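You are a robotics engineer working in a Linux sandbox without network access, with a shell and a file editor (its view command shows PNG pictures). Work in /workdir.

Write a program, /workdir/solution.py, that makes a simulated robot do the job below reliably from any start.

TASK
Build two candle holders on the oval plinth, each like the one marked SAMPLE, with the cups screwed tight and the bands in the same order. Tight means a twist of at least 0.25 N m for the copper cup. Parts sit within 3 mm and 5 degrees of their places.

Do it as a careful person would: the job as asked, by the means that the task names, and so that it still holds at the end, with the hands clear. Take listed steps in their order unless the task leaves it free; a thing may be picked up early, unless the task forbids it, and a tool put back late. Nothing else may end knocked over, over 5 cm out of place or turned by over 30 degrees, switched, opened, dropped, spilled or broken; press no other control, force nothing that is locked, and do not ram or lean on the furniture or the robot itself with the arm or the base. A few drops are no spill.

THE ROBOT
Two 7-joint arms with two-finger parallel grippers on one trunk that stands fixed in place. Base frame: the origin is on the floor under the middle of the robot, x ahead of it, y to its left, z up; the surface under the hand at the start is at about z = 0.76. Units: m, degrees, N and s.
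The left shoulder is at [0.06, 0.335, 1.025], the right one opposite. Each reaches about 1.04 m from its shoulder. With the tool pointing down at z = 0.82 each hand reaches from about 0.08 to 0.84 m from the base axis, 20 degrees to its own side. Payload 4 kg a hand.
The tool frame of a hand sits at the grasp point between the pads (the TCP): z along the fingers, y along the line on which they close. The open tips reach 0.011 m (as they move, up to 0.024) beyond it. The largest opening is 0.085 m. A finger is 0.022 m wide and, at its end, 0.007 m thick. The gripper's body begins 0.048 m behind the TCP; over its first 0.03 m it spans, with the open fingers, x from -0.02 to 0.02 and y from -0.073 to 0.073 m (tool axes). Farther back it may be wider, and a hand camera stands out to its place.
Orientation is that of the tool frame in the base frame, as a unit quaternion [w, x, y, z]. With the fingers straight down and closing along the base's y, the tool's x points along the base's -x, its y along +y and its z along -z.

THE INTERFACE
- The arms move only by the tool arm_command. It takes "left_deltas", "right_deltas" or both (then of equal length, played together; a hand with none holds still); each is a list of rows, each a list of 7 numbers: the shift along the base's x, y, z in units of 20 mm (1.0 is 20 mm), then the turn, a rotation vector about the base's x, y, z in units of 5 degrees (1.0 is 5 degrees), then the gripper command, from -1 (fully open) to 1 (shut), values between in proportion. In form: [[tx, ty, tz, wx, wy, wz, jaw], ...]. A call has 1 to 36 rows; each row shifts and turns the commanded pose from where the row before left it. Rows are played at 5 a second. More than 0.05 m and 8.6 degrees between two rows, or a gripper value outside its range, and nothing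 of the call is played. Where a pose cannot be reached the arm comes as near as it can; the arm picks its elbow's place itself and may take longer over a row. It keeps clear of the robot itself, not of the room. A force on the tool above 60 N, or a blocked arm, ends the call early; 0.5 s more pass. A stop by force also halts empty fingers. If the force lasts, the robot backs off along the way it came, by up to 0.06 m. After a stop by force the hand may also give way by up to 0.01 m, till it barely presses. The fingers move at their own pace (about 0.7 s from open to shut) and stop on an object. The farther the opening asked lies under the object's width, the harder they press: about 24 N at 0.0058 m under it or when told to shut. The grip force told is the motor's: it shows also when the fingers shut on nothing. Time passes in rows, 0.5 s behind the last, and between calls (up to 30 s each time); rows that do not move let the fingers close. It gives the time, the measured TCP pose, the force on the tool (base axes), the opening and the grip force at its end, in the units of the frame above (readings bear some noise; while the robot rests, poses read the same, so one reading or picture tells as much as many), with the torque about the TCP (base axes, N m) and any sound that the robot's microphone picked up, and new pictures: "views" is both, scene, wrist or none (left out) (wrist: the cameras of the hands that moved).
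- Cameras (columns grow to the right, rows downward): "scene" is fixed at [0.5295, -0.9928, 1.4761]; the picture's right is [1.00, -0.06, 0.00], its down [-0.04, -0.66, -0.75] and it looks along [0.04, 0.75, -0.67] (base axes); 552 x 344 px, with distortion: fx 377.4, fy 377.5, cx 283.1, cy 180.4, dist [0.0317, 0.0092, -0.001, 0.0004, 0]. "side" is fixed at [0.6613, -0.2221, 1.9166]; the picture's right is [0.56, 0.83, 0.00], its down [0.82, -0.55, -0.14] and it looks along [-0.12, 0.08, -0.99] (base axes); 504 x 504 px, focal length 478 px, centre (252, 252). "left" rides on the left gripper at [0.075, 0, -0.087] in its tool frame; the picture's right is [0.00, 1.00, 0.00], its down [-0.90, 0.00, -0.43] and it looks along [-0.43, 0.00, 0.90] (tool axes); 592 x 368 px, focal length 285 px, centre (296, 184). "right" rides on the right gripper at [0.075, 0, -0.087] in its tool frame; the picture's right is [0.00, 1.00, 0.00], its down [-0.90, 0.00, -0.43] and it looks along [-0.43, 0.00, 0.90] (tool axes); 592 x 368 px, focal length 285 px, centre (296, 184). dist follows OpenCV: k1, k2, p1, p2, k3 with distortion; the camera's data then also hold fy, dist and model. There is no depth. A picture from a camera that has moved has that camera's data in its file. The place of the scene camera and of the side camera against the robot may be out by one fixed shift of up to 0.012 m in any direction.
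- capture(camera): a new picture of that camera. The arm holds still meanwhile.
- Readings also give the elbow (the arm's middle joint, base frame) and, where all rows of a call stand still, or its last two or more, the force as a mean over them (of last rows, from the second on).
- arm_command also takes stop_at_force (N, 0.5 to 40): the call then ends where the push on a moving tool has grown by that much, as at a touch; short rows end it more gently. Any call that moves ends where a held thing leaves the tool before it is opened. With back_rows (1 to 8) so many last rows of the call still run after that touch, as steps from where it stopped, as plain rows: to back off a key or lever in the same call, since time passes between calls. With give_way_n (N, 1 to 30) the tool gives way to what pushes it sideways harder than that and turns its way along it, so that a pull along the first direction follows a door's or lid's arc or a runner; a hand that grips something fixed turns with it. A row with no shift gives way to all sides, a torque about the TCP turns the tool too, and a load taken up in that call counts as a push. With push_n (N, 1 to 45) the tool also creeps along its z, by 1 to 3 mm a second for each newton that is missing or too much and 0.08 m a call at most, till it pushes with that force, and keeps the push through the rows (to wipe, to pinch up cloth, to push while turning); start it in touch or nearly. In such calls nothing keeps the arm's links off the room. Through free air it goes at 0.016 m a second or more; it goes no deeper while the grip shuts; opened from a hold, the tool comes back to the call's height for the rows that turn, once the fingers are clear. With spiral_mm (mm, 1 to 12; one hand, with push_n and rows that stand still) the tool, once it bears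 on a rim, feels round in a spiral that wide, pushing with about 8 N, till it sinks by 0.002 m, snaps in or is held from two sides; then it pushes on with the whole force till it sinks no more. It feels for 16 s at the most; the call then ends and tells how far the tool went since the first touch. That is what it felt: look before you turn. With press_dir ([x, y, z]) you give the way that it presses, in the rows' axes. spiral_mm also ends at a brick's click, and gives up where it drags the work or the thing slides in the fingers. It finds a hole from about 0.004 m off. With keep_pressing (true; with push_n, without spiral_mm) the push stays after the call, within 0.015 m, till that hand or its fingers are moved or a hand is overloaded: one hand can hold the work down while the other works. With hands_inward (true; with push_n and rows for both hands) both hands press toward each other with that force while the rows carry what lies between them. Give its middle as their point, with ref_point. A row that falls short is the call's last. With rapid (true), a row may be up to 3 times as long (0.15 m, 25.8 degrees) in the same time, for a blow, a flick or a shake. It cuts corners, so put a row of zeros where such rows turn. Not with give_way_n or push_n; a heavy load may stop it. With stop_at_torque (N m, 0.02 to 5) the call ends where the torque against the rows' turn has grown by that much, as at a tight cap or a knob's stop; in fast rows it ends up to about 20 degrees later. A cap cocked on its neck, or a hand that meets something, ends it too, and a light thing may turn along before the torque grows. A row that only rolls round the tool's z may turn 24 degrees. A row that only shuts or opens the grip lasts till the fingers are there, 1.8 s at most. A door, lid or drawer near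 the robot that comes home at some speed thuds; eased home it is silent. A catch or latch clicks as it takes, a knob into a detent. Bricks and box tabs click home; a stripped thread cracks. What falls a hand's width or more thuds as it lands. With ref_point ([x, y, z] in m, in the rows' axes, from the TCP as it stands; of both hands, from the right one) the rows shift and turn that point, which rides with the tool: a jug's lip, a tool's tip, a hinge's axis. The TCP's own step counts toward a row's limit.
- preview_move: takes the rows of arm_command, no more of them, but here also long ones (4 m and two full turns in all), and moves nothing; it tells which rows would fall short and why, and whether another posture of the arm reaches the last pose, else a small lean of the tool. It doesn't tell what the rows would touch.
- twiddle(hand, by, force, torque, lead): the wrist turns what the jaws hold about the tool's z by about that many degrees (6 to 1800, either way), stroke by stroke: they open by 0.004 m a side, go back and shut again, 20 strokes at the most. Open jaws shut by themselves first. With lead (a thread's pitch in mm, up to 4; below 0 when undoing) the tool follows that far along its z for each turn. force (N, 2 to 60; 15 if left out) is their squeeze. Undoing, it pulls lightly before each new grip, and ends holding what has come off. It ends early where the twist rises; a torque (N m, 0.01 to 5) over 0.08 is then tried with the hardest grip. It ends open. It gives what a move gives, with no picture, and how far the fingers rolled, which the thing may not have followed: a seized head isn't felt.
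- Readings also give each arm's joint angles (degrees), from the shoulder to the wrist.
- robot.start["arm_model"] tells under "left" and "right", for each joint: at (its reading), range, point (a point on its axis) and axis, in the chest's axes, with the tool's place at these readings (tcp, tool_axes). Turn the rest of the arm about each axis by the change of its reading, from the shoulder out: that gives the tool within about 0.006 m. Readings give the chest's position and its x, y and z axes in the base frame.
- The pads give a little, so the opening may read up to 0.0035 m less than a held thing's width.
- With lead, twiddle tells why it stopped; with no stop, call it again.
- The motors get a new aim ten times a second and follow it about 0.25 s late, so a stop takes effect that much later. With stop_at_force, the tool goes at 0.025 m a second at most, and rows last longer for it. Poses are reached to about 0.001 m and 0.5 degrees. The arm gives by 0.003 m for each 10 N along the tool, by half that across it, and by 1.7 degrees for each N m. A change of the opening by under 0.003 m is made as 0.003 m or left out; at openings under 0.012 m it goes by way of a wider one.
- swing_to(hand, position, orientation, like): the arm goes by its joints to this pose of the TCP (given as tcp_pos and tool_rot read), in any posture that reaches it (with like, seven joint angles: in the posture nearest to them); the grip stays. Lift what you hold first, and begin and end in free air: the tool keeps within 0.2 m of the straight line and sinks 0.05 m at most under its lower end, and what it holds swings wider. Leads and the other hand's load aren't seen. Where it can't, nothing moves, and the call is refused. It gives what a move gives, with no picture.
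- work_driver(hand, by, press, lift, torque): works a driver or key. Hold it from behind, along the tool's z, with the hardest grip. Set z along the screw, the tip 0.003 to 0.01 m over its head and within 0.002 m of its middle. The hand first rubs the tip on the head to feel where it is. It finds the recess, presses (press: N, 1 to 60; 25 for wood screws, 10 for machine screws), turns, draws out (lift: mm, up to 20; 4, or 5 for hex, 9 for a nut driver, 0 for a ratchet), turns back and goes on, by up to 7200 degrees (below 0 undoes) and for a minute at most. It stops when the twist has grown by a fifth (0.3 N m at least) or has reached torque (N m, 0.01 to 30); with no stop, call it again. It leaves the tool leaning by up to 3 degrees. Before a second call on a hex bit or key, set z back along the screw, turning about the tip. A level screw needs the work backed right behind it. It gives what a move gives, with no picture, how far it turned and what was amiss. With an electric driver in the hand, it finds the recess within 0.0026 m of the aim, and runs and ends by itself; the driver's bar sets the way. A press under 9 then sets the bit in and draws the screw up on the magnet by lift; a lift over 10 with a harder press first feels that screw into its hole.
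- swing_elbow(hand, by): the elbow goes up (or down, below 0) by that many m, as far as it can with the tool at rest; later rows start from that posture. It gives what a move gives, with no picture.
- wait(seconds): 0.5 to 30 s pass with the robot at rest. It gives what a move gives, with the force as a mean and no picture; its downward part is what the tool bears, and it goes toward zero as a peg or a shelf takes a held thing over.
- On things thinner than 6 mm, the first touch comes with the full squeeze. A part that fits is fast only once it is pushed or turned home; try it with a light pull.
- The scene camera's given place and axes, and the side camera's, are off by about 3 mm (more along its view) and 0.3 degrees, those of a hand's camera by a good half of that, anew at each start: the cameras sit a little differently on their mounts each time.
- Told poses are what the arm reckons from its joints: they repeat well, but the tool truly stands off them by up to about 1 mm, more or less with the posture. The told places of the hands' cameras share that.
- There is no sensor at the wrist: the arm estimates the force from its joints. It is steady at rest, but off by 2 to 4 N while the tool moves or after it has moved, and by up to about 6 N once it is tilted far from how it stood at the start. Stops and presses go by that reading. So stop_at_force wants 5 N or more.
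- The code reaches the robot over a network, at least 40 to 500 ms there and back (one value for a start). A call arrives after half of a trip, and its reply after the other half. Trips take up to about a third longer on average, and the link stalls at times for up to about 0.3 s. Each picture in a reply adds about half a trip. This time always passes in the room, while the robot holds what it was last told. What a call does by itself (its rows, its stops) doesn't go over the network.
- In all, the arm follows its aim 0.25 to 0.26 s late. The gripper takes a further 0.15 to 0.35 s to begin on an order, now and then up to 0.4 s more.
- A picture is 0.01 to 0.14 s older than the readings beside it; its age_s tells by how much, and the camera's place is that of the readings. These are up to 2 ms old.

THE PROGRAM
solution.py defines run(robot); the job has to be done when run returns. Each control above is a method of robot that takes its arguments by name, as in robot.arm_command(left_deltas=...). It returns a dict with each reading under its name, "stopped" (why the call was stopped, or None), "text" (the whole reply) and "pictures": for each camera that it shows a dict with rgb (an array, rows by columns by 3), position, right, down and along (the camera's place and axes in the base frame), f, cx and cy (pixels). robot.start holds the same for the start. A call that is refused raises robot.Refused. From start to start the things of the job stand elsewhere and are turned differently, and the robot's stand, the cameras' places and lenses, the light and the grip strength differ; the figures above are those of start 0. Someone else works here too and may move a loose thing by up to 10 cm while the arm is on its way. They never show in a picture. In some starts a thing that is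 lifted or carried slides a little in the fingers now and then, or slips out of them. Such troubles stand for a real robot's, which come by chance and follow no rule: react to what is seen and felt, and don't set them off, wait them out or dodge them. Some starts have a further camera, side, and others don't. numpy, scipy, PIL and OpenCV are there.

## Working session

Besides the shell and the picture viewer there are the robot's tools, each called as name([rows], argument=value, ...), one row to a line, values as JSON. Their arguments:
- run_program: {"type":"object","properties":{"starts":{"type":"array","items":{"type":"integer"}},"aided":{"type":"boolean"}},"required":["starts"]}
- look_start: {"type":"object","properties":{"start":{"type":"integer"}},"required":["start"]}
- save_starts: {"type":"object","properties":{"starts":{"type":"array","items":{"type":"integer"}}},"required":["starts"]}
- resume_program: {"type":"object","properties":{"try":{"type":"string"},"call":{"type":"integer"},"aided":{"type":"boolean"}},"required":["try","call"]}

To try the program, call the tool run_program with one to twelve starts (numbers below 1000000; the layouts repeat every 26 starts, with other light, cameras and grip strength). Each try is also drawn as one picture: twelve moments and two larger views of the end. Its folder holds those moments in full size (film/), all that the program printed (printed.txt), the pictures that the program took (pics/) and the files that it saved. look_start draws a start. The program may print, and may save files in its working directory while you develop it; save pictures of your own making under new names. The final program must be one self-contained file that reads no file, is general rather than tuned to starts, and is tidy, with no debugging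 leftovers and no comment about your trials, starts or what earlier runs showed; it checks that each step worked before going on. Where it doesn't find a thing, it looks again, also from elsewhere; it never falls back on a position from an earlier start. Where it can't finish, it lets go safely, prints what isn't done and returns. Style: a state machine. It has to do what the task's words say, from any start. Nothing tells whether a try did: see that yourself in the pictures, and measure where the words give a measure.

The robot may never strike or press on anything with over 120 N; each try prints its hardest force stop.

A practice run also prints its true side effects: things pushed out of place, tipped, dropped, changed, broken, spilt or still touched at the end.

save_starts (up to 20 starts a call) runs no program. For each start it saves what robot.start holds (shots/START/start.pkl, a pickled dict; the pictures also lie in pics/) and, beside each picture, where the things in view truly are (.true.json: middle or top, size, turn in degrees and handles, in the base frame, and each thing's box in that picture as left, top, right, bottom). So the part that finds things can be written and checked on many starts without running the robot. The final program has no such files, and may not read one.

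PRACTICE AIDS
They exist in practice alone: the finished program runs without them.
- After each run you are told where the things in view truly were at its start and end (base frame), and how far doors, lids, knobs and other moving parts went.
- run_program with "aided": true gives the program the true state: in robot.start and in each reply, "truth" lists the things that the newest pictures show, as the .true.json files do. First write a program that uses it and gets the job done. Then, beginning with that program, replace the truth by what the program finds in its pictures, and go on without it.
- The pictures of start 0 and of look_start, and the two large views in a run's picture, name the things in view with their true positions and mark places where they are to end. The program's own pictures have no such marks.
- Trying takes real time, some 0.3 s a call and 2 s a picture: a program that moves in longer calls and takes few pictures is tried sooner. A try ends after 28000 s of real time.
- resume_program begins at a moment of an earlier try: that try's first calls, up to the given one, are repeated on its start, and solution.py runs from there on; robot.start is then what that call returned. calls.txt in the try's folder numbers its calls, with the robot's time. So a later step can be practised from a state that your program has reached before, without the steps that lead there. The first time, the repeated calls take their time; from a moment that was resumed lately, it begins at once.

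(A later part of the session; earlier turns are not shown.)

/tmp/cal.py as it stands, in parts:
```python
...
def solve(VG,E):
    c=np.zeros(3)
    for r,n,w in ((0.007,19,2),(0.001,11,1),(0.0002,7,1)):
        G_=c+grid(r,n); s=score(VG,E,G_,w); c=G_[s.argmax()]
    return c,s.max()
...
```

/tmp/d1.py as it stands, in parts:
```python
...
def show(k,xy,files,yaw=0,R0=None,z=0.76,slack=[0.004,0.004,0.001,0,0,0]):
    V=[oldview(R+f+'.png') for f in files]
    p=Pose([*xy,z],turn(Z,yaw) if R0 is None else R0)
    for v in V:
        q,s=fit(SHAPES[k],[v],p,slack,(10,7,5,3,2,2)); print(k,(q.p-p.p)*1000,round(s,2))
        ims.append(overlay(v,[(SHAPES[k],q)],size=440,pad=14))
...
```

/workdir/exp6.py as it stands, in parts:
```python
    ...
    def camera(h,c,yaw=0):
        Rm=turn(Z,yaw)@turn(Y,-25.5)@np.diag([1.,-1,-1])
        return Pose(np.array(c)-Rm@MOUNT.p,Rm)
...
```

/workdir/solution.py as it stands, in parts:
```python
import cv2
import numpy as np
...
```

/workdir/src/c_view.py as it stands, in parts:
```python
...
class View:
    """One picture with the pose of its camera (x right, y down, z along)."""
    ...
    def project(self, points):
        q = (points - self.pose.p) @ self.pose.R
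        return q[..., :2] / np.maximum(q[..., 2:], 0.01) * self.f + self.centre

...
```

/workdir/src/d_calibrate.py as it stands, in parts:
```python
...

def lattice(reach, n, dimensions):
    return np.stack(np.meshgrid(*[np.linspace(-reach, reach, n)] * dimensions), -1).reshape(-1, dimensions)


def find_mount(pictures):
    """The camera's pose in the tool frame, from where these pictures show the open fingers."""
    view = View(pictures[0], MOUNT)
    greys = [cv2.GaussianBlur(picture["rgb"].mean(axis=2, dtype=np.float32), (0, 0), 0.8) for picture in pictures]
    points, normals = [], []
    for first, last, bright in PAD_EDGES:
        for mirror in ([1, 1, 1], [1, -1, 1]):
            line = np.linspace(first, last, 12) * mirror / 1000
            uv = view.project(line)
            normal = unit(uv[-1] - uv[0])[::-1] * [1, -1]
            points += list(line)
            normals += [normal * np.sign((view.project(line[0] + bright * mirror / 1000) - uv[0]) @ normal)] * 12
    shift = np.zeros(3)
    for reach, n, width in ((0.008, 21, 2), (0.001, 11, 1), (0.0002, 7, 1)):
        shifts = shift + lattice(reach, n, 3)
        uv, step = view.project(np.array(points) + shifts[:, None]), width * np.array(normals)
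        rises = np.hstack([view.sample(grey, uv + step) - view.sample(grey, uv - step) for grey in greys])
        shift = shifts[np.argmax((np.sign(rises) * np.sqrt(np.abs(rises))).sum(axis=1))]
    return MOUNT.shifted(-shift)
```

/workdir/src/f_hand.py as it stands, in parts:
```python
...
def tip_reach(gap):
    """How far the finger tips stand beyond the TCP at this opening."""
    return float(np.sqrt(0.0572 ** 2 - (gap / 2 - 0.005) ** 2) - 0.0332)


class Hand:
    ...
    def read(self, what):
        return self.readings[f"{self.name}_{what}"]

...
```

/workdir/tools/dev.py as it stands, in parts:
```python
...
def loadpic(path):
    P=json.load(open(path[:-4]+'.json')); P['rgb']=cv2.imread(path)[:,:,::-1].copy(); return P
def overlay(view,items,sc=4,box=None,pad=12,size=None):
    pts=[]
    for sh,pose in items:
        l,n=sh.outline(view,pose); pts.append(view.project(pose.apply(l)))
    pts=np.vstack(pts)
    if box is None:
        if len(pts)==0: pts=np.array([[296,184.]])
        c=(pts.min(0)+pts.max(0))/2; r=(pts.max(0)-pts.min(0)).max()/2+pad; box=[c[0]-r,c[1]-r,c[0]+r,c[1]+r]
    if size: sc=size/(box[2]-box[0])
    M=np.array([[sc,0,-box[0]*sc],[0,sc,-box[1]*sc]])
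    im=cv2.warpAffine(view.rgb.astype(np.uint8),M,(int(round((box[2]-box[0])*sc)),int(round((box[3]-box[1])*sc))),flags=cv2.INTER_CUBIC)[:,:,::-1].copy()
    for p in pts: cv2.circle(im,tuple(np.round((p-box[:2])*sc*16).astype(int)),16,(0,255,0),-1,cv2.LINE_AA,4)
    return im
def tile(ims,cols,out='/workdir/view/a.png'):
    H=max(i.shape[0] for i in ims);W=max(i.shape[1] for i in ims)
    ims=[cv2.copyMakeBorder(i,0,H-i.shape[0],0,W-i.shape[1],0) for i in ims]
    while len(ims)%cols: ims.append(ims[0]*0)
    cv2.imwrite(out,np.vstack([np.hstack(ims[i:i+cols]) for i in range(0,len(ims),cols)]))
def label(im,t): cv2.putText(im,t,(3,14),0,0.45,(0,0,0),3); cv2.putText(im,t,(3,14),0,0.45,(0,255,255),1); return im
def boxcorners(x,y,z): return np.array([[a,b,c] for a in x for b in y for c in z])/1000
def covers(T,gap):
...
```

View /workdir/view/a.png

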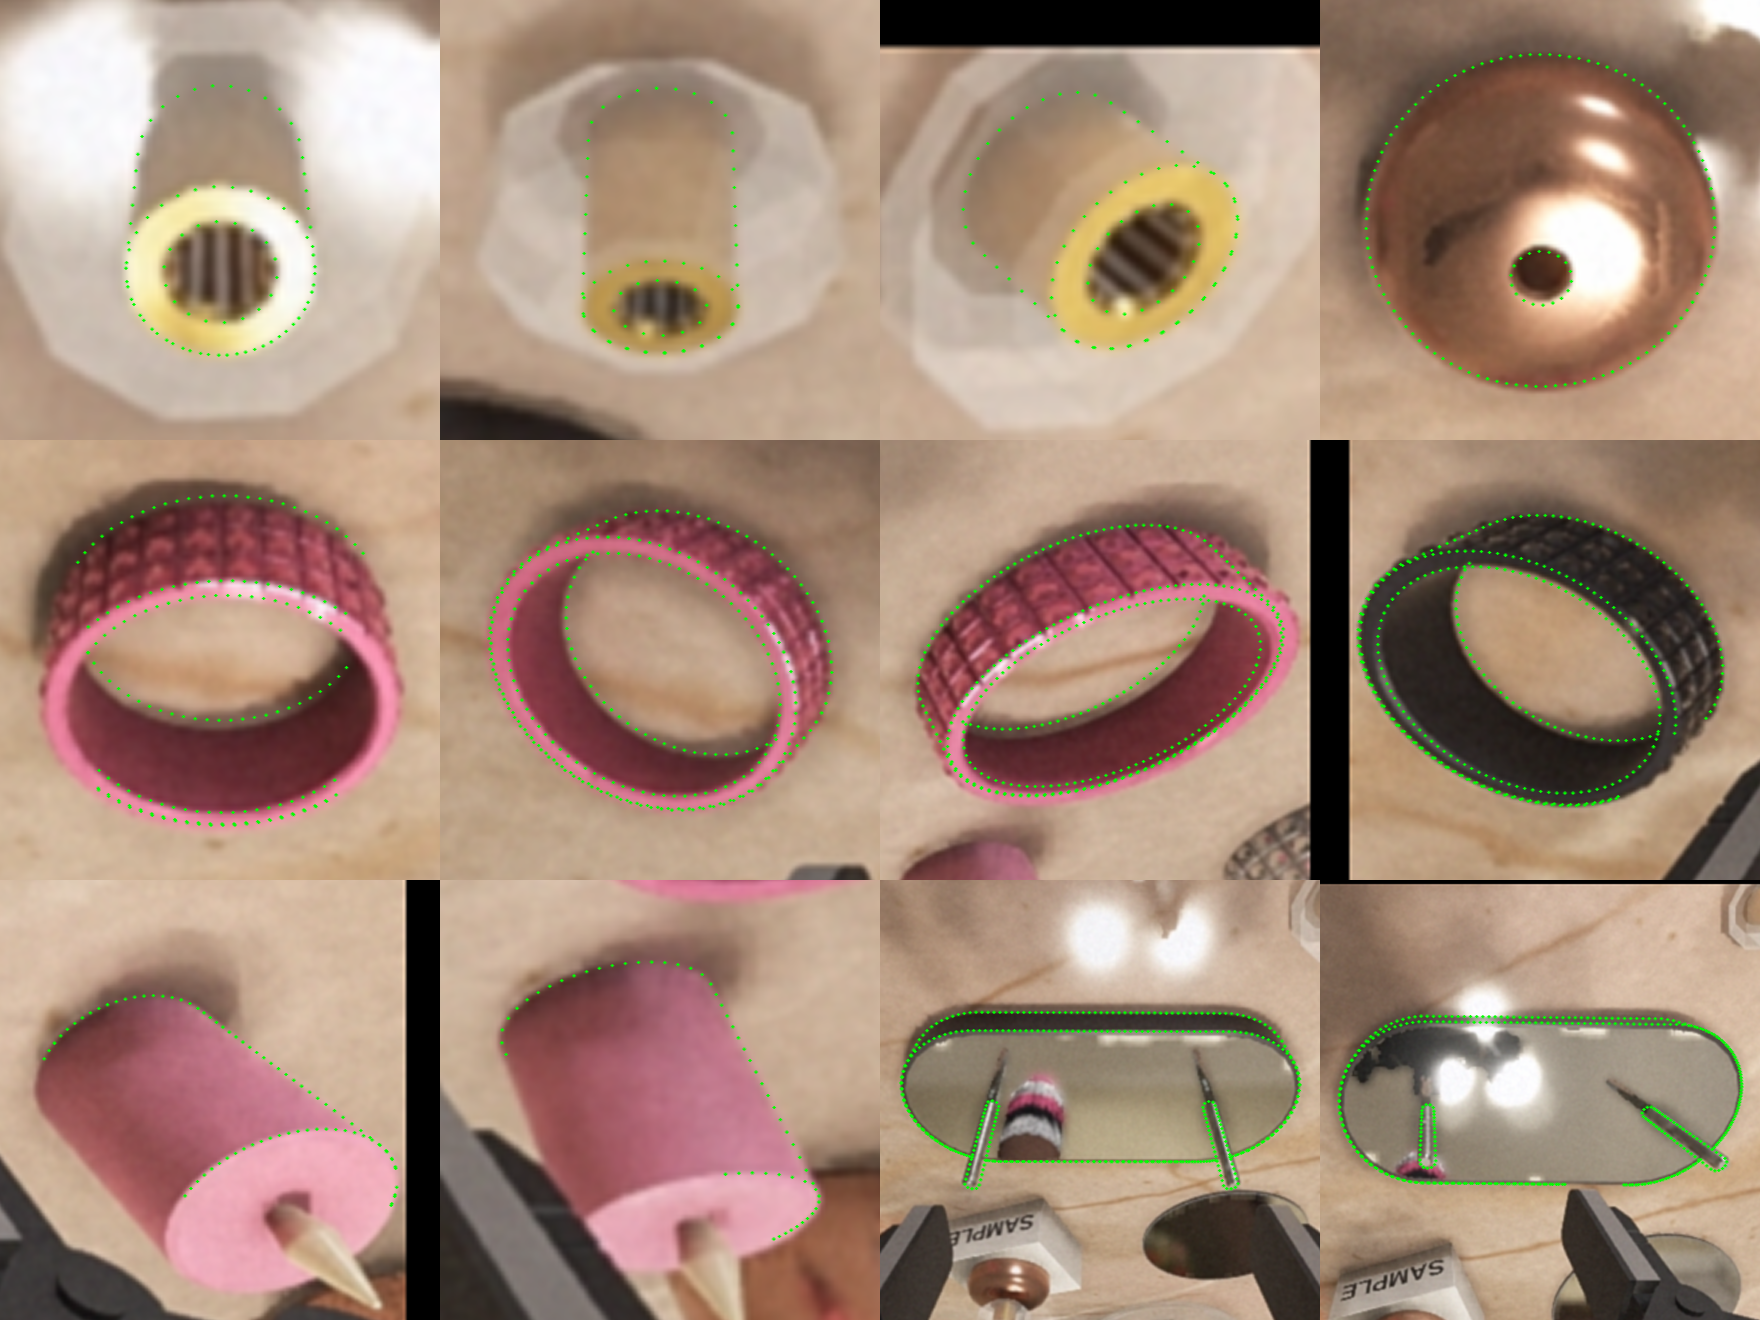

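```bash
cd /workdir && cat > /tmp/d2.py <<'E'
exec(open('/workdir/tools/dev.py').read())
def finger(gap):
    g=gap*500; t=tip_reach(gap)*1000
    return [(11,[(g,t),(g+7,t),(g+7,t-37.5),(g,t-37.5)]),
            (8,[(g+7,t-9),(g+14,t-12),(g+16,t-36),(g+7,t-36)]),
            (14,[(g+2,t-38),(g+17,t-36),(g+32,t-56),(g+25,t-70),(g+2,t-48)]),
            (19.5,[(g+2,t-44),(g+12,t-50),(20,-80),(6,-76)])]
ims=[]
M=find_mount([loadpic('runs/004_start0/pics/000_right.png')])
for f,gap in (('004_start0/pics/017_right',0.085),('006_start0/pics/012_right',0.0569),('006_start0/pics/031_right',0.0343),('008_start0/pics/049_left',0.0484)):
    P=loadpic('runs/'+f+'.png'); 
    if 'left' in f: M=find_mount([loadpic('runs/004_start0/pics/000_left.png')])
    v=View(P,M); im=cv2.resize(P['rgb'][:,:,::-1],None,fx=1.5,fy=1.5,interpolation=cv2.INTER_CUBIC); im=(255*(im/255)**0.7).astype(np.uint8)
    for w,pts in finger(gap):
        c=np.array([[sx*w,y,z] for y,z in pts for sx in (1,-1)])/1000
        cv2.polylines(im,[cv2.convexHull(np.round(v.project(c)*1.5).astype(np.int32))],True,(0,255,0),1)
    ims.append(im)
tile(ims,2)
E
python3 /tmp/d2.py
```

```text
(no output)
```

View /workdir/view/a.png

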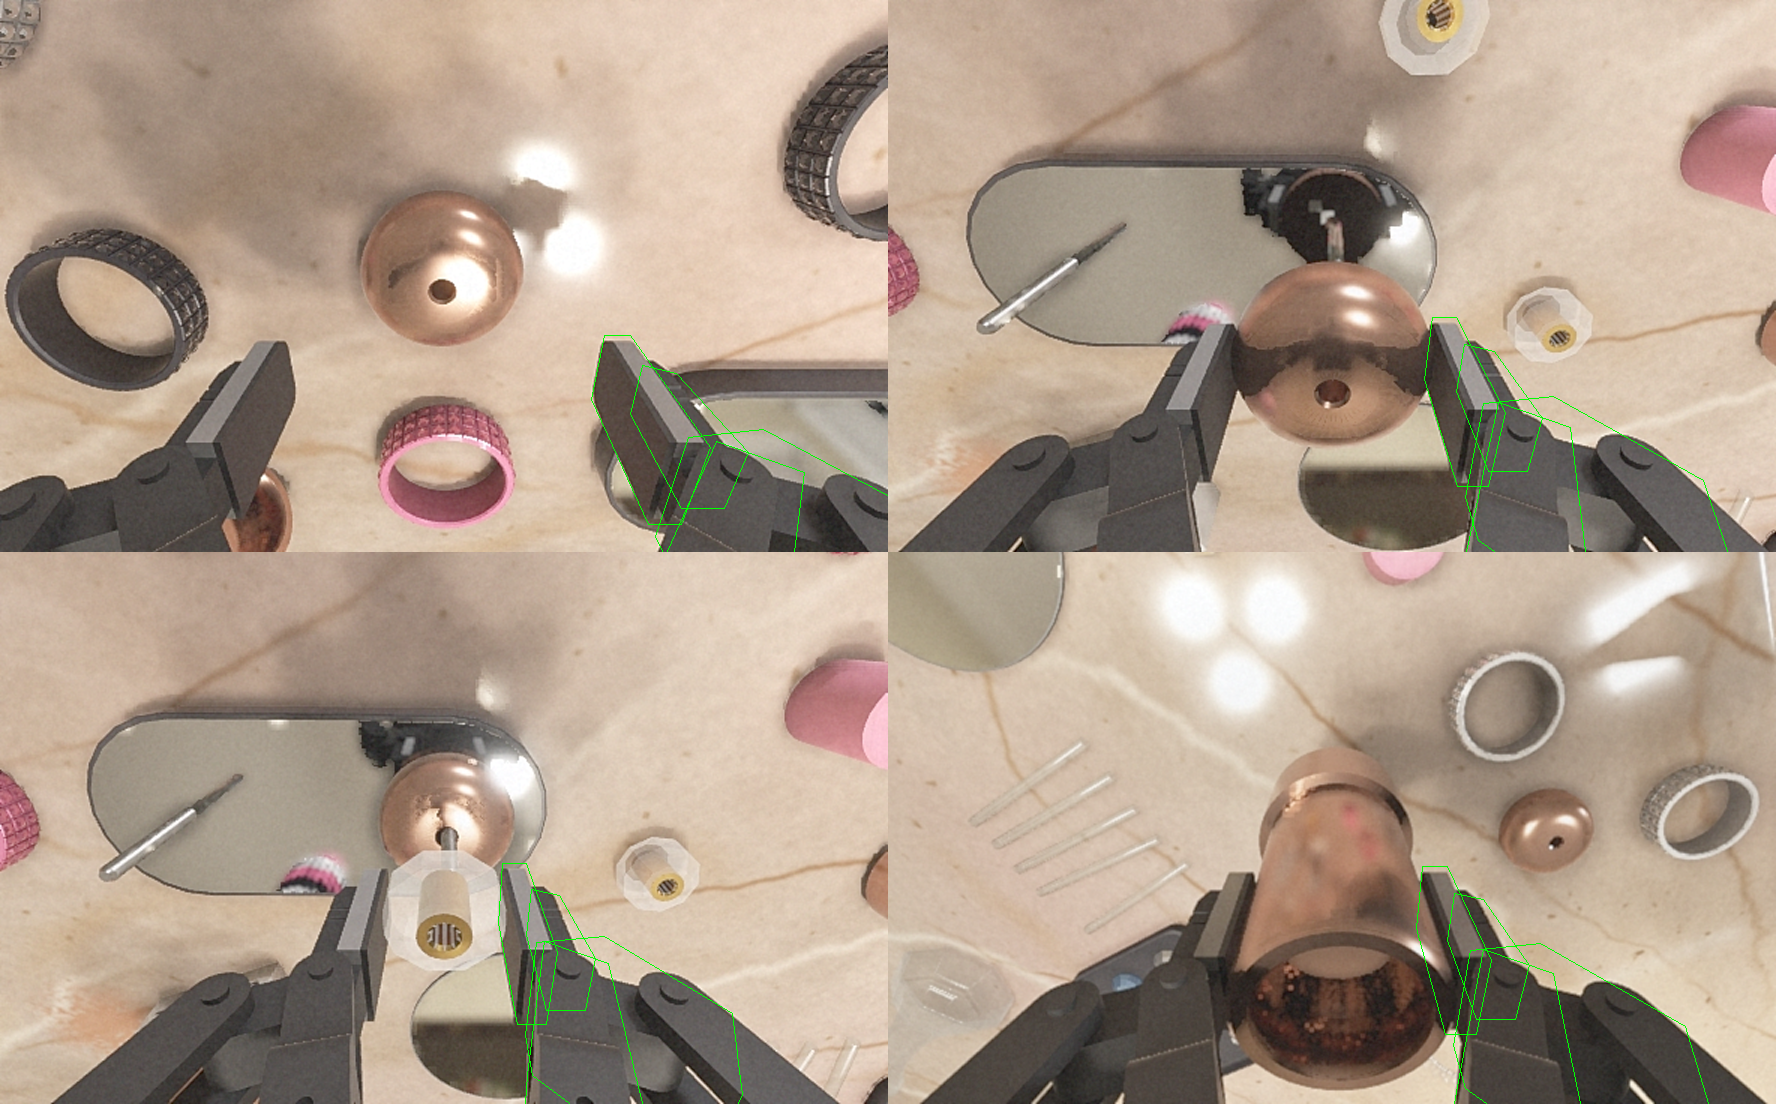

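```bash
cd /workdir && cat > src/a_geometry.py <<'E'
import cv2
import numpy as np
from scipy import ndimage
from scipy.spatial.transform import Rotation

X, Y, Z = np.eye(3)
TABLE = 0.76


# ---------------------------------------------------------------- geometry

def turn(axis, degrees):
    return Rotation.from_rotvec(np.asarray(axis, float) * degrees, degrees=True).as_matrix()


def unit(v):
    return v / np.maximum(np.linalg.norm(v, axis=-1, keepdims=True), 1e-12)


def heading(v):
    return float(np.degrees(np.arctan2(v[1], v[0])))


def level(degrees):
    """The level unit vector with this heading."""
    return np.array([np.cos(np.radians(degrees)), np.sin(np.radians(degrees)), 0])


def apart(a, b):
    """Distance between two points, seen from above."""
    return float(np.hypot(a[0] - b[0], a[1] - b[1]))


def angle(a, b):
    return float(np.degrees(np.arccos(np.clip(unit(a) @ unit(b), -1, 1))))


def swing(a, b):
    """The smallest rotation that takes direction a to direction b."""
    axis = np.cross(a, b)
    return turn(unit(axis) if np.linalg.norm(axis) > 1e-9 else X, angle(a, b))


def lattice(reach, n, dimensions):
    """Points on a grid of n a side in the first axes, around zero."""
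    axes = [np.linspace(-reach, reach, n)] * dimensions + [[0.0]] * (3 - dimensions)
    return np.stack(np.meshgrid(*axes), -1).reshape(-1, 3)


def circle(z, radius, n=24):
    """Points round the z axis; mm in, m out."""
    a = (np.arange(n) + 0.5) * 2 * np.pi / n
    return np.column_stack([radius * np.cos(a), radius * np.sin(a), np.full(n, z)]) / 1000


def ramp(value, zero, one):
    return np.clip((value - zero) / (one - zero), 0, 1)


class Pose:
    """A rigid frame: origin p and axes R."""

    def __init__(self, p=(0, 0, 0), R=np.eye(3)):
        self.p, self.R = np.array(p, float), np.array(R, float)

    def __mul__(self, other):
        return Pose(self.p + self.R @ other.p, self.R @ other.R)

    def inverse(self):
        return Pose(-self.R.T @ self.p, self.R.T)

    def apply(self, points):
        return np.asarray(points) @ self.R.T + self.p

    def shifted(self, by):
        return Pose(self.p + by, self.R)

    def turned(self, R, pivot):
        return Pose(pivot + R @ (self.p - pivot), R @ self.R)

    @property
    def axis(self):
        return self.R[:, 2]
E
cat > src/b_shapes.py <<'E'


# ---------------------------------------------------------------- shapes of the parts (mm)

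class Piece:
    """A convex turned body: a profile of (z, radius), a bore (radius, from z), a stretch and a place along x."""

    def __init__(self, profile, bore=(0, 0), stretch=0.0, x=0.0):
        self.z, self.r = np.array(profile, float).T / 1000
        self.bore, self.stretch, self.x = np.array(bore) / 1000, stretch / 1000, x / 1000
        self.cloud = np.vstack([self.ring(z, r) for z, r in profile])

    def ring(self, z, radius):
        points = circle(z, radius, 48)
        return points + (self.x + self.stretch * np.sign(points[:, :1])) * X

    def contains(self, points, skin=0.0003):
        z = points[..., 2]
        rho = np.hypot(np.maximum(np.abs(points[..., 0] - self.x) - self.stretch, 0), points[..., 1])
        solid = (z > self.z[0] + skin) & (z < self.z[-1] - skin) & (rho < np.interp(z, self.z, self.r) - skin)
        return solid & ~((rho < self.bore[0] + skin) & (z > self.bore[1] - skin)) if self.bore[0] else solid


class Shape:
    """A part as pieces and sharp rims (z, radius) of its first piece; the origin is the middle of its underside.

    Extras take up room but have no edges that a picture can be trusted to show.
    """

    RAY = np.concatenate([np.arange(1, 21) * 0.002, 0.04 + np.arange(1, 16) * 0.008])

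    def __init__(self, pieces, rims, extras=()):
        self.pieces, self.solids = pieces, [*pieces, *extras]
        self.rims = [pieces[0].ring(z, r) for z, r in rims]
        self.cloud = np.vstack([piece.cloud for piece in self.solids])
        self.height = max(piece.z[-1] for piece in pieces)
        self.radius = self.cloud[:, 1].max()

    def outline(self, view, pose):
        """Visible points on the silhouette and the rims, and their normals in the picture."""
        loops = [pose.apply(rim) for rim in self.rims]
        for piece in self.pieces:
            cloud = pose.apply(piece.cloud)
            loops.append(cloud[cv2.convexHull(view.project(cloud).astype(np.float32), returnPoints=False)[:, 0]])
        points, normals = [], []
        for loop in loops:
            loop = np.vstack([loop, loop[:1]])
            steps = np.diff(view.project(loop), axis=0)
            run = np.concatenate([[0], np.cumsum(np.linalg.norm(steps, axis=1))])
            at = np.linspace(0, run[-1], int(np.clip(run[-1] / 3, 12, 160)), endpoint=False)
            points.append(np.column_stack([np.interp(at, run, loop[:, k]) for k in range(3)]))
            way = steps[np.clip(np.searchsorted(run, at, "right") - 1, 0, len(steps) - 1)]
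            normals.append(unit(way[:, ::-1] * [1, -1]))
        points, normals = np.vstack(points), np.vstack(normals)
        seen = view.shows(points) & ~self.hides(pose, points, view.pose.p)
        return points[seen], normals[seen]

    def hides(self, pose, points, eye):
        """Which of the points the shape, at this pose, hides from the eye."""
        rays = pose.inverse().apply(points[:, None] + unit(eye - points)[:, None] * self.RAY[:, None])
        return np.any([piece.contains(rays).any(axis=1) for piece in self.pieces], axis=0)


def dome(radius, height, skirt):
    a = np.radians(np.linspace(0, 80, 9))
    return [(0, radius)] + list(zip(skirt + (height - skirt) * np.sin(a) / np.sin(a[-1]), radius * np.cos(a)))


def rod(x):
    return Piece([(16, 3), (67, 3)], x=x)


SHAPES = {
    "band": Shape([Piece([(0, 28.5), (18, 28.5)], bore=(25.2, 0))], [(18, 28.2), (18, 25.2), (0, 25.2)],
                  [Piece([(0, 29.5), (18, 29.5)])]),
    "foot": Shape([Piece(dome(28.5, 20, 3))], [(19.5, 4.2)]),
    "bead": Shape([Piece([(0, 7.5), (22, 7.5)])], [(22, 7.5), (22, 4.5)], [Piece([(0, 10), (11, 18), (22, 10)])]),
    "candle": Shape([Piece([(0, 17), (38, 17)])], [(38, 17)], [Piece([(38, 4), (56, 2)])]),
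    "cup": Shape([Piece([(34, 24), (113, 24)]), Piece([(0, 28.3), (34, 28.3)])],
                 [(113, 24), (113, 19), (34, 28.3), (34, 24), (0, 28.3)]),
    "plinth": Shape([Piece([(0, 43), (16, 43)], stretch=56), rod(-55), rod(55)], [(16, 43)]),
    "sample": Shape([Piece([(0, 28.3), (106, 28.3)]), Piece([(113, 17), (131, 17)])], [(34, 28.3), (131, 17)],
                    [Piece([(-100, 50), (-42, 50)]), Piece([(0, 30), (113, 30)]), Piece([(131, 4), (150, 4)])]),
}


class Thing:
    """A part in the room; merit tells how well the pictures bear it out."""

    def __init__(self, kind, pose, colour=None, merit=0.0):
        self.kind, self.pose, self.colour, self.merit = kind, pose, colour, merit
        self.shape = SHAPES[kind]

    @property
    def middle(self):
        return self.pose.apply(Z * self.shape.height / 2)

    @property
    def upright(self):
        return angle(self.pose.axis, Z) < 20

    @property
    def name(self):
        return f"{self.colour} band" if self.colour else self.kind

    def prisms(self):
        """The room that it takes up, as rows of: both ends of a level line, a radius round it and a top."""
        rows = []
        for piece in self.shape.solids:
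            ends = self.pose.apply([[piece.x - piece.stretch, 0, piece.z[0]], [piece.x + piece.stretch, 0, piece.z[-1]]])
            rows.append([*ends[0, :2], *ends[1, :2], piece.r.max(), self.pose.apply(piece.cloud)[:, 2].max()])
        return rows
E
cat > src/c_view.py <<'E'


# ---------------------------------------------------------------- pictures and edge fitting

EDGE = 0.025


class View:
    """One picture with the pose of its camera (x right, y down, z along).

    Colours are told against white, the table's colour in this camera.
    """

    def __init__(self, picture, pose, white=(1, 1, 1)):
        self.pose, self.f = pose, picture["f"]
        self.centre = np.array([picture["cx"], picture["cy"]]) - 0.5
        self.rgb = cv2.GaussianBlur(picture["rgb"].astype(np.float32), (0, 0), 0.7)
        self.tone = np.log(self.rgb + 60)
        self.slopes = [cv2.Sobel(self.tone, cv2.CV_32F, *d, scale=1 / 8) for d in ((1, 0), (0, 1))]
        tint = np.log((self.rgb + 10) / (np.float32(white) + 10))
        red, yellow = tint[..., 0] - tint[..., 1], tint[..., 1] - tint[..., 2]
        self.maps = {
            "light": tint.mean(axis=2),
            "pink": ramp(red - yellow, 0.15, 0.28) * ramp(-yellow, 0.05, 0.13),
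            "copper": ramp(red, 0.07, 0.14) * ramp(yellow, -0.04, 0.02),
            "brass": ramp(yellow - red, 0.05, 0.13) * ramp(yellow, 0.03, 0.1),
            "strange": ramp(np.hypot(red, yellow), 0.06, 0.11),
        }
        self.clear = np.zeros(self.rgb.shape[:2], np.uint8)
        self.clear[3:-3, 3:-3] = 1

    def without(self, clouds):
        """The same view with the convex bodies round these point clouds masked out."""
        view = copy.copy(self)
        view.clear = self.clear.copy()
        for cloud in clouds:
            corners = cv2.convexHull(np.round(self.project(cloud)).astype(np.int32))
            cv2.fillConvexPoly(view.clear, corners, 0)
            cv2.polylines(view.clear, [corners], True, 0, 5)
        return view

    def project(self, points):
        q = (points - self.pose.p) @ self.pose.R
        return np.clip(q[..., :2] / np.maximum(q[..., 2:], 0.01) * self.f + self.centre, -9999, 9999)

    @staticmethod
    def sample(image, uv):
        if uv.size == 0:
            return np.zeros(uv.shape[:-1] + image.shape[2:], image.dtype)
        grid = uv.reshape(-1, uv.shape[-2], 2).astype(np.float32)
        return cv2.remap(image, grid, None, cv2.INTER_LINEAR).reshape(uv.shape[:-1] + image.shape[2:])

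    def shows(self, points):
        return self.sample(self.clear, self.project(points)) > 0

    def colour(self, name, points):
        return self.sample(self.maps[name], self.project(points))

    def edges(self, uv, normals):
        """Strength of the edges at these pixels, as far as they run square to the normals."""
        du, dv = (self.sample(slope, uv) for slope in self.slopes)
        nu, nv = normals[..., :1], normals[..., 1:]
        across, along = (np.linalg.norm(s, axis=-1) for s in (du * nu + dv * nv, dv * nu - du * nv))
        return np.maximum(across - 0.7 * along, 0)

    def nearest_edges(self, points, normals, reach):
        """Offset to the likeliest edge within reach (pixels) of each point, and how far to trust it."""
        offsets = np.arange(-reach - 0.5, reach + 0.75, 0.5)
        strength = self.edges(self.project(points)[:, None] + normals[:, None] * offsets[:, None], normals[:, None])
        before, here, after = strength[:, :-2], strength[:, 1:-1], strength[:, 2:]
        trust = here / (here + EDGE) * ((here >= before) & (here > after))
        best = np.argmax(trust * np.exp(-0.5 * (offsets[1:-1] / (0.7 * reach)) ** 2), axis=1)
        a, b, c, trust = (m[np.arange(len(points)), best] for m in (before, here, after, trust))
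        return offsets[1:-1][best] + np.clip(0.25 * (a - c) / np.minimum(a - 2 * b + c, -1e-9), -0.5, 0.5), trust

    def jacobian(self, points, normals, pivot):
        """Pixels along the normals for each metre of shift and radian of turn about the pivot."""
        q = (points - self.pose.p) @ self.pose.R
        pull = np.column_stack([normals, -(normals * q[:, :2]).sum(axis=1) / q[:, 2]]) * self.f / q[:, 2:]
        pull = pull @ self.pose.R.T
        return np.hstack([pull, np.cross(points - pivot, pull)])


def search(shape, views, poses, shifts):
    """Of these poses, each with each shift, the one whose outline lies best on edges."""
    scores = np.zeros((len(poses), len(shifts)))
    for score, pose in zip(scores, poses):
        count = 20
        for view in views:
            points, normals = shape.outline(view, pose)
            strength = view.edges(view.project(points + shifts[:, None]), normals)
            score += (strength / (strength + 2 * EDGE)).sum(axis=1)
            count += len(points)
        score /= count
    which, shift = np.unravel_index(np.argmax(scores), scores.shape)
    return poses[which].shifted(shifts[shift])


def fit(shape, views, pose, slack, reaches=(3, 2, 2, 2)):
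    """Move the pose till the shape's outline lies on edges.

    slack is how far it may plausibly go along its own x, y, z (mm) and about them (degrees).
    Returns the pose, the share of the outline that edges bear out, and the number of outline points seen.
    """
    freedom = np.kron(np.diag([0.001, np.pi / 180]), pose.R) * slack
    moved, support, seen = np.zeros(6), 0.0, 0
    for reach in reaches:
        pivot = pose.apply(Z * shape.height / 2)
        rows, gaps, trusts = [], [], []
        for view in views:
            points, normals = shape.outline(view, pose)
            gap, trust = view.nearest_edges(points, normals, reach)
            rows.append(view.jacobian(points, normals, pivot) @ freedom)
            gaps.append(gap)
            trusts.append(trust)
        rows, gaps, trusts = np.vstack(rows), np.concatenate(gaps), np.concatenate(trusts)
        seen = len(gaps)
        if seen < 12:
            return pose, 0.0, seen
        step = np.zeros(6)
        for scale in (reach, 0.5 * reach, 0.3 * reach, 0.3 * reach):
            weights = trusts ** 2 / (1 + ((gaps - rows @ step) / scale) ** 2) ** 2
            step = np.linalg.solve(rows.T @ (rows * weights[:, None]) + np.eye(6), rows.T @ (weights * gaps) - moved)
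        moved += step
        support = float(np.mean(np.minimum(2 * trusts, 1) ** 2 * np.exp(-0.5 * (gaps - rows @ step) ** 2)))
        shift, spin = np.split(freedom @ step, 2)
        pose = pose.turned(Rotation.from_rotvec(spin).as_matrix(), pivot).shifted(shift)
    return pose, support, seen
E
sed -i 's/^import cv2$/import copy\n\nimport cv2/' src/a_geometry.py
python3 - <<'E'
s=open('/workdir/src/d_calibrate.py').read()
a=s.index('def lattice'); b=s.index('def find_mount')
s=s[:a]+s[b:]
open('/workdir/src/d_calibrate.py','w').write(s)
E
cat > src/e_scan.py <<'E'


# ---------------------------------------------------------------- finding the parts

class Chart:
    """A grid of square cells, on which pictures are laid out as seen at a given height above the table."""

    def __init__(self, low, high, cell):
        self.cell = cell
        self.xy = np.stack(np.meshgrid(*[np.arange(a, b, cell) for a, b in zip(low, high)], indexing="ij"), -1)

    def pixels(self, view, height):
        return view.project(np.dstack([self.xy, np.full(self.xy.shape[:2], TABLE + height)]))

    def colour(self, views, name, height):
        """The mean of a colour over the views, and the number of views that see each cell."""
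        total = seen = 0.0
        for view in views:
            uv = self.pixels(view, height)
            clear = view.sample(view.clear, uv).astype(np.float32)
            total, seen = total + clear * view.sample(view.maps[name], uv), seen + clear
        return total / np.maximum(seen, 1), seen

    def rings(self, views, height, radii):
        """How well edges lie on circles of these radii about each cell."""
        n = int(max(radii) / self.cell) + 3
        x, y = np.mgrid[-n:n + 1, -n:n + 1] * self.cell
        ring = sum(np.exp(-0.5 * ((np.hypot(x, y) - r) / (0.7 * self.cell)) ** 2) for r in radii)
        ring, bearing = ring / ring.sum(), 2 * np.arctan2(y, x)
        along, across, seen = np.zeros((3, *self.xy.shape[:2]), np.float32)
        for view in views:
            uv = self.pixels(view, height)
            blur = 0.4 * self.cell * view.f / max(view.pose.p[2] - TABLE - height, 0.05)
            tone = view.sample(cv2.GaussianBlur(view.tone, (0, 0), blur), uv)
            clear = cv2.erode(view.sample(view.clear, uv), np.ones((3, 3), np.uint8))
            dx, dy = (cv2.Sobel(tone, cv2.CV_32F, *d, scale=1 / 8) for d in ((0, 1), (1, 0)))
            xx, yy, xy = (dx * dx).sum(axis=2), (dy * dy).sum(axis=2), (dx * dy).sum(axis=2)
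            size = np.sqrt(xx + yy)
            weight = clear / ((size + 1e-4) * (size + 2 * EDGE))
            along, across, seen = along + weight * (xx - yy), across + weight * 2 * xy, seen + clear
        score = cv2.filter2D(along, -1, ring * np.cos(bearing)) + cv2.filter2D(across, -1, ring * np.sin(bearing))
        return score / (cv2.filter2D(seen, -1, ring) + 0.3)

    def peaks(self, score, least, spacing, most):
        """The cells of the highest local maxima, best first."""
        cells = np.argwhere((score > least) & (score == ndimage.maximum_filter(score, int(spacing / self.cell))))
        return [tuple(cell) for cell in cells[np.argsort(-score[tuple(cells.T)])][:most]]

    def spot(self, cell):
        return np.array([*self.xy[cell], TABLE])


def hue(views, name, points):
    """A colour's values at those of the points that each view shows."""
    values = np.concatenate([view.colour(name, points)[view.shows(points)] for view in views])
    return values if len(values) else np.zeros(1)


def lying(kind, middle, toward):
    """The pose of a part on its side, with its top toward this heading."""
    droop = 3.2 if kind == "cup" else 0
    pose = Pose(middle, turn(Z, toward) @ turn(Y, 90 + droop))
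    rest = 0.027 if kind == "cup" else SHAPES[kind].radius
    return pose.shifted(Z * (TABLE + rest - middle[2]) - pose.axis * SHAPES[kind].height / 2)


def band_colour(views, pose):
    """The colour of a band's top face, or None where that is no band's."""
    rim = pose.apply(circle(18, 26.7))
    if hue(views, "pink", rim).mean() > 0.5:
        return "pink"
    if hue(views, "copper", rim).mean() > 0.3:
        return None
    contrast = np.median(hue(views, "light", rim)) - np.median(hue(views, "light", pose.apply(circle(0, 40))))
    return "black" if contrast < -0.2 else "silver" if contrast > -0.05 else None


# For each kind of part: its colour, points in it that show this colour, and the least share that must.
LOOKS = {
    "foot": ("copper", np.vstack([circle(9, 24), circle(14, 18)]), 0.3),
    "bead": ("brass", np.vstack([circle(22, 6), circle(12, 5)]), 0.06),
    "candle": ("pink", np.vstack([circle(38, 12), circle(20, 8)]), 0.6),
    "cup": ("copper", np.vstack([circle(z, 18, 12) for z in (12, 35, 58, 80, 102)]), 0.4),
}


def verify(kind, views, poses, reach):
    """The thing of this kind near one of these poses, where the views bear it out; else None."""
    shape = SHAPES[kind]
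    views = [view for view in views if view.shows(poses[0].apply(shape.cloud)).mean() > 0.3]
    if not views:
        return None
    pose = search(shape, views, poses, lattice(reach, 2 * int(reach / 0.001) + 1, 2))
    lies = angle(pose.axis, Z) > 45
    pose, support, _ = fit(shape, views, pose, (0.5, 3, 3, 5, 0, 0) if lies else (3, 3, 0.5, 0, 0, 3))
    thing = Thing(kind, pose, merit=support)
    if kind == "band":
        thing.colour = band_colour(views, pose)
        coloured = thing.colour is not None
    elif kind in LOOKS:
        name, points, least = LOOKS[kind]
        coloured = hue(views, name, pose.apply(points)).mean() > least
    else:
        coloured = True
    return thing if coloured and support > 0.45 else None


def guess_upright(chart, views):
    rims = (("band", 0.018, (0.0282, 0.0252), 16), ("foot", 0.003, (0.0285,), 20), ("bead", 0.022, (0.0075, 0.0045), 12),
            ("candle", 0.038, (0.017,), 8), ("cup", 0.113, (0.024, 0.019), 4))
    for kind, height, radii, most in rims:
        score = chart.rings(views, height, radii)
        if kind in LOOKS:
            tint, _ = chart.colour(views, LOOKS[kind][0], height)
            score = score * (cv2.blur(tint, (int(1.4 * radii[0] / chart.cell),) * 2) > LOOKS[kind][2] / 3)
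        for cell in chart.peaks(score, 0.12, 0.03, most):
            yield kind, [Pose(chart.spot(cell))], 0.002


def guess_lying(chart, views, kind, height, width):
    tint, _ = chart.colour(views, LOOKS[kind][0], height)
    length = SHAPES[kind].height
    n = int((length / 2 + 0.02) / chart.cell)
    x, y = np.mgrid[-n:n + 1, -n:n + 1] * chart.cell
    headings, scores = np.arange(0, 180, 10), []
    for toward in headings:
        c, s, _ = level(toward)
        beyond = np.maximum(np.abs(x * c + y * s) - length / 2, np.abs(y * c - x * s) - width / 2)
        inside, around = beyond < 0, (beyond > 0.004) & (beyond < 0.012)
        scores.append(cv2.filter2D(tint, -1, inside / inside.sum() - around / around.sum()))
    for cell in chart.peaks(np.max(scores, axis=0), 0.3, length / 2, 5):
        toward = headings[np.argmax([score[cell] for score in scores])]
        yield kind, [lying(kind, chart.spot(cell), toward + d + flip) for d in (-8, -4, 0, 4, 8) for flip in (0, 180)], 0.007


def find_parts(views, low, high):
    """The loose parts that the views show on the table between these corners."""
    fine, coarse = Chart(low, high, 0.0015), Chart(low, high, 0.003)
    guesses = [*guess_upright(fine, views), *guess_lying(coarse, views, "cup", 0.027, 0.05),
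               *guess_lying(coarse, views, "candle", 0.017, 0.034)]
    found = [verify(kind, views, poses, reach) for kind, poses, reach in guesses]
    things = []
    for thing in sorted(filter(None, found), key=lambda thing: -thing.merit):
        if all(apart(thing.middle, other.middle) > 0.8 * (thing.shape.radius + other.shape.radius) for other in things):
            things.append(thing)
    return things


def find_plinth(views, low, high):
    """The plinth, by the half circles at its ends; None where the views show none."""
    chart = Chart(low, high, 0.002)
    ends = [chart.spot(cell) for cell in chart.peaks(chart.rings(views, 0.016, (0.043,)), 0.08, 0.02, 20)]
    found = [verify("plinth", views, [Pose((a + b) / 2, turn(Z, heading(b - a)))], 0.003)
             for i, a in enumerate(ends) for b in ends[:i] if abs(apart(a, b) - 0.112) < 0.008]
    return max(filter(None, found), key=lambda thing: thing.merit, default=None)
E
python3 - <<'E'
s=open('/workdir/tools/dev.py').read()
a=s.index('def boxcorners'); 
s=s[:a]+'''def slabs(gap):
    g=gap*500; t=tip_reach(gap)*1000
    S=[(11,[(g,t),(g+7,t),(g+7,t-37.5),(g,t-37.5)]),(7,[(g+7,t-11),(g+13,t-12),(g+14,t-38),(g+7,t-38)]),(13,[(g+2,t-38),(g+14,t-39),(g+33,t-50),(g+33,t-70),(g+2,t-48)]),(19.5,[(g+2,t-44),(g+12,t-50),(20,-80),(6,-76)])]
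    return [np.array([[sx*w,sy*y,z] for y,z in pts for sx in (1,-1)])/1000 for w,pts in S for sy in (1,-1)]
def survey(s,run='012',tags=('survey',)):
    L=pickle.load(open(f'/workdir/runs/{run}_start{s}/log.pkl','rb'))
    P={n:[e['pic'] for e in L if e['hand']==n and e['tag']=='survey'] for n in ('left','right')}
    M={n:find_mount(P[n]) for n in P}
    W={n:np.median(np.vstack([p['rgb'][:220:3,::3].reshape(-1,3) for p in P[n]]),0) for n in P}
    V=[View(e['pic'],Pose(*e['pose'])*M[e['hand']],W[e['hand']]).without([Pose(*e['pose']).apply(c) for c in slabs(e['gap'])]) for e in L if e['tag'] in tags]
    T={}
    for e in L:
        for t in e['truth'] or []: T[(t['name'],tuple(np.round(t['centre'],2)))]=t
    return V,list(T.values())
'''
s=s.replace("l,n=sh.outline(view,pose); pts.append(view.project(pose.apply(l)))","l,n=sh.outline(view,pose); pts.append(view.project(l))")
open('/workdir/tools/dev.py','w').write(s)
E
cat > /tmp/s1.py <<'E'
exec(open('/workdir/tools/dev.py').read())
import time,collections
for s in (1,2,4,13,17,19,21,24):
    V,T=survey(s); t0=time.time()
    F=find_parts(V,(0.33,-0.75),(0.9,0.7)); t1=time.time(); pl=find_plinth(V,(0.33,-0.75),(0.9,0.7))
    print(s,'time %.1f %.1f'%(t1-t0,time.time()-t1),dict(collections.Counter(f.name for f in F)),'plinth',pl and round(pl.merit,2))
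    err=[]
    for f in F+[pl]:
        if f is None: continue
        t=min(T,key=lambda t:apart(t['centre'],f.middle)); d=apart(t['centre'],f.middle)
        if d>0.004 or f.kind not in t['name'] or (f.colour and f.colour not in t['name']): print('   extra',f.name,f.middle.round(3),round(f.merit,2),'upright' if f.upright else 'lying', round(d,3))
        else: err.append(d)
    for t in T:
        if min(apart(t['centre'],f.middle) for f in F+[pl] if f)>0.004: print('   MISSED',t['name'],t['centre'],t['tilt'])
    print('   err max %.1f'%(max(err)*1000),'min merit',{k:round(min(f.merit for f in F if f.kind==k),2) for k in set(f.kind for f in F)})
E
python3 /tmp/s1.py
```

```text
1 time 3.4 0.4 {'candle': 2, 'silver band': 4, 'foot': 2, 'pink band': 2, 'cup': 2, 'black band': 2, 'bead': 2} plinth 0.66
   extra cup [ 0.657 -0.391  0.787] 0.7 lying 0.115
   err max 1.3 min merit {'band': 0.64, 'cup': 0.5, 'foot': 0.64, 'candle': 0.8, 'bead': 0.57}
2 time 3.4 0.3 {'candle': 2, 'foot': 2, 'silver band': 4, 'pink band': 2, 'black band': 2, 'bead': 2, 'cup': 2} plinth 0.84
   extra cup [ 0.634 -0.562  0.787] 0.63 lying 0.134
   err max 2.1 min merit {'band': 0.64, 'cup': 0.59, 'foot': 0.8, 'candle': 0.81, 'bead': 0.62}
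4 time 3.7 0.3 {'candle': 2, 'foot': 2, 'pink band': 2, 'silver band': 4, 'black band': 3, 'cup': 3, 'bead': 2} plinth 0.72
   extra cup [ 0.729 -0.177  0.786] 0.63 lying 0.1
   extra black band [ 0.85  -0.066  0.769] 0.49 upright 0.082
   extra cup [ 0.379 -0.493  0.787] 0.46 lying 0.307
   err max 2.9 min merit {'band': 0.49, 'cup': 0.46, 'foot': 0.73, 'candle': 0.82, 'bead': 0.57}
13 time 3.7 0.2 {'candle': 2, 'foot': 2, 'silver band': 4, 'pink band': 2, 'bead': 3, 'cup': 2, 'black band': 3} plinth 0.72
   extra cup [ 0.562 -0.213  0.787] 0.69 lying 0.093
   extra black band [0.326 0.475 0.769] 0.6 upright 0.177
   extra bead [ 0.738 -0.276  0.771] 0.49 upright 0.104
   err max 2.5 min merit {'band': 0.6, 'cup': 0.6, 'foot': 0.76, 'candle': 0.83, 'bead': 0.49}
17 time 3.3 0.3 {'candle': 2, 'pink band': 2, 'foot': 3, 'silver band': 4, 'black band': 2, 'cup': 2, 'bead': 2} plinth 0.8
   extra cup [ 0.715 -0.421  0.787] 0.55 lying 0.102
   extra foot [0.836 0.666 0.77 ] 0.54 upright 0.415
   err max 2.1 min merit {'band': 0.67, 'cup': 0.55, 'foot': 0.54, 'candle': 0.89, 'bead': 0.61}
19 time 3.3 0.3 {'candle': 2, 'foot': 2, 'silver band': 4, 'pink band': 2, 'black band': 2, 'cup': 2, 'bead': 2} plinth 0.74
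   extra cup [ 0.762 -0.275  0.817] 0.67 upright 0.097
   extra pink band [ 0.724 -0.187  0.769] 0.57 upright 0.005
   MISSED pink rhinestone band [0.728, -0.184, 0.769] 0
   err max 2.3 min merit {'band': 0.57, 'cup': 0.6, 'foot': 0.81, 'candle': 0.83, 'bead': 0.56}
21 time 3.2 0.2 {'candle': 2, 'foot': 3, 'pink band': 2, 'silver band': 4, 'black band': 2, 'cup': 2, 'bead': 4} plinth 0.79
   extra foot [0.839 0.681 0.77 ] 0.7 upright 0.395
   extra cup [ 0.546 -0.36   0.817] 0.66 upright 0.089
   extra bead [ 0.737 -0.325  0.771] 0.47 upright 0.101
   extra bead [ 0.754 -0.404  0.771] 0.47 upright 0.143
   err max 2.1 min merit {'band': 0.7, 'cup': 0.66, 'foot': 0.7, 'candle': 0.87, 'bead': 0.47}
24 time 3.3 0.2 {'candle': 2, 'foot': 3, 'silver band': 4, 'pink band': 2, 'black band': 2, 'bead': 3, 'cup': 2} plinth 0.75
   extra cup [ 0.712 -0.32   0.787] 0.67 lying 0.096
   extra foot [ 0.495 -0.611  0.77 ] 0.58 upright 0.186
   extra bead [ 0.789 -0.275  0.771] 0.45 upright 0.124
   err max 2.5 min merit {'band': 0.63, 'cup': 0.67, 'foot': 0.58, 'candle': 0.83, 'bead': 0.45}
```

```bash
cd /workdir && cat > /tmp/s2.py <<'E'
exec(open('/workdir/tools/dev.py').read())
ims=[]
for s,k,xy in ((19,'band',(0.724,-0.187)),(4,'band',(0.85,-0.066)),(13,'band',(0.326,0.475)),(13,'bead',(0.738,-0.276)),(21,'bead',(0.754,-0.404)),(21,'foot',(0.839,0.681)),(24,'foot',(0.495,-0.611)),(1,'cup',(0.718,0.164)),(17,'cup',(0.715,-0.421))):
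    V,T=survey(s)
    F=find_parts(V,np.array(xy)-0.1,np.array(xy)+0.1)
    if not F: print('none',s,k); continue
    f=min(F,key=lambda f:apart(f.middle,xy))
    for v in V:
        if v.shows(f.pose.apply(f.shape.cloud)).mean()>0.3: ims.append(label(overlay(v,[(f.shape,f.pose)],size=250,pad=12),f'{s} {f.name} {f.merit:.2f}'))
tile(ims,7)
E
python3 /tmp/s2.py
```

```text
(no output)
```

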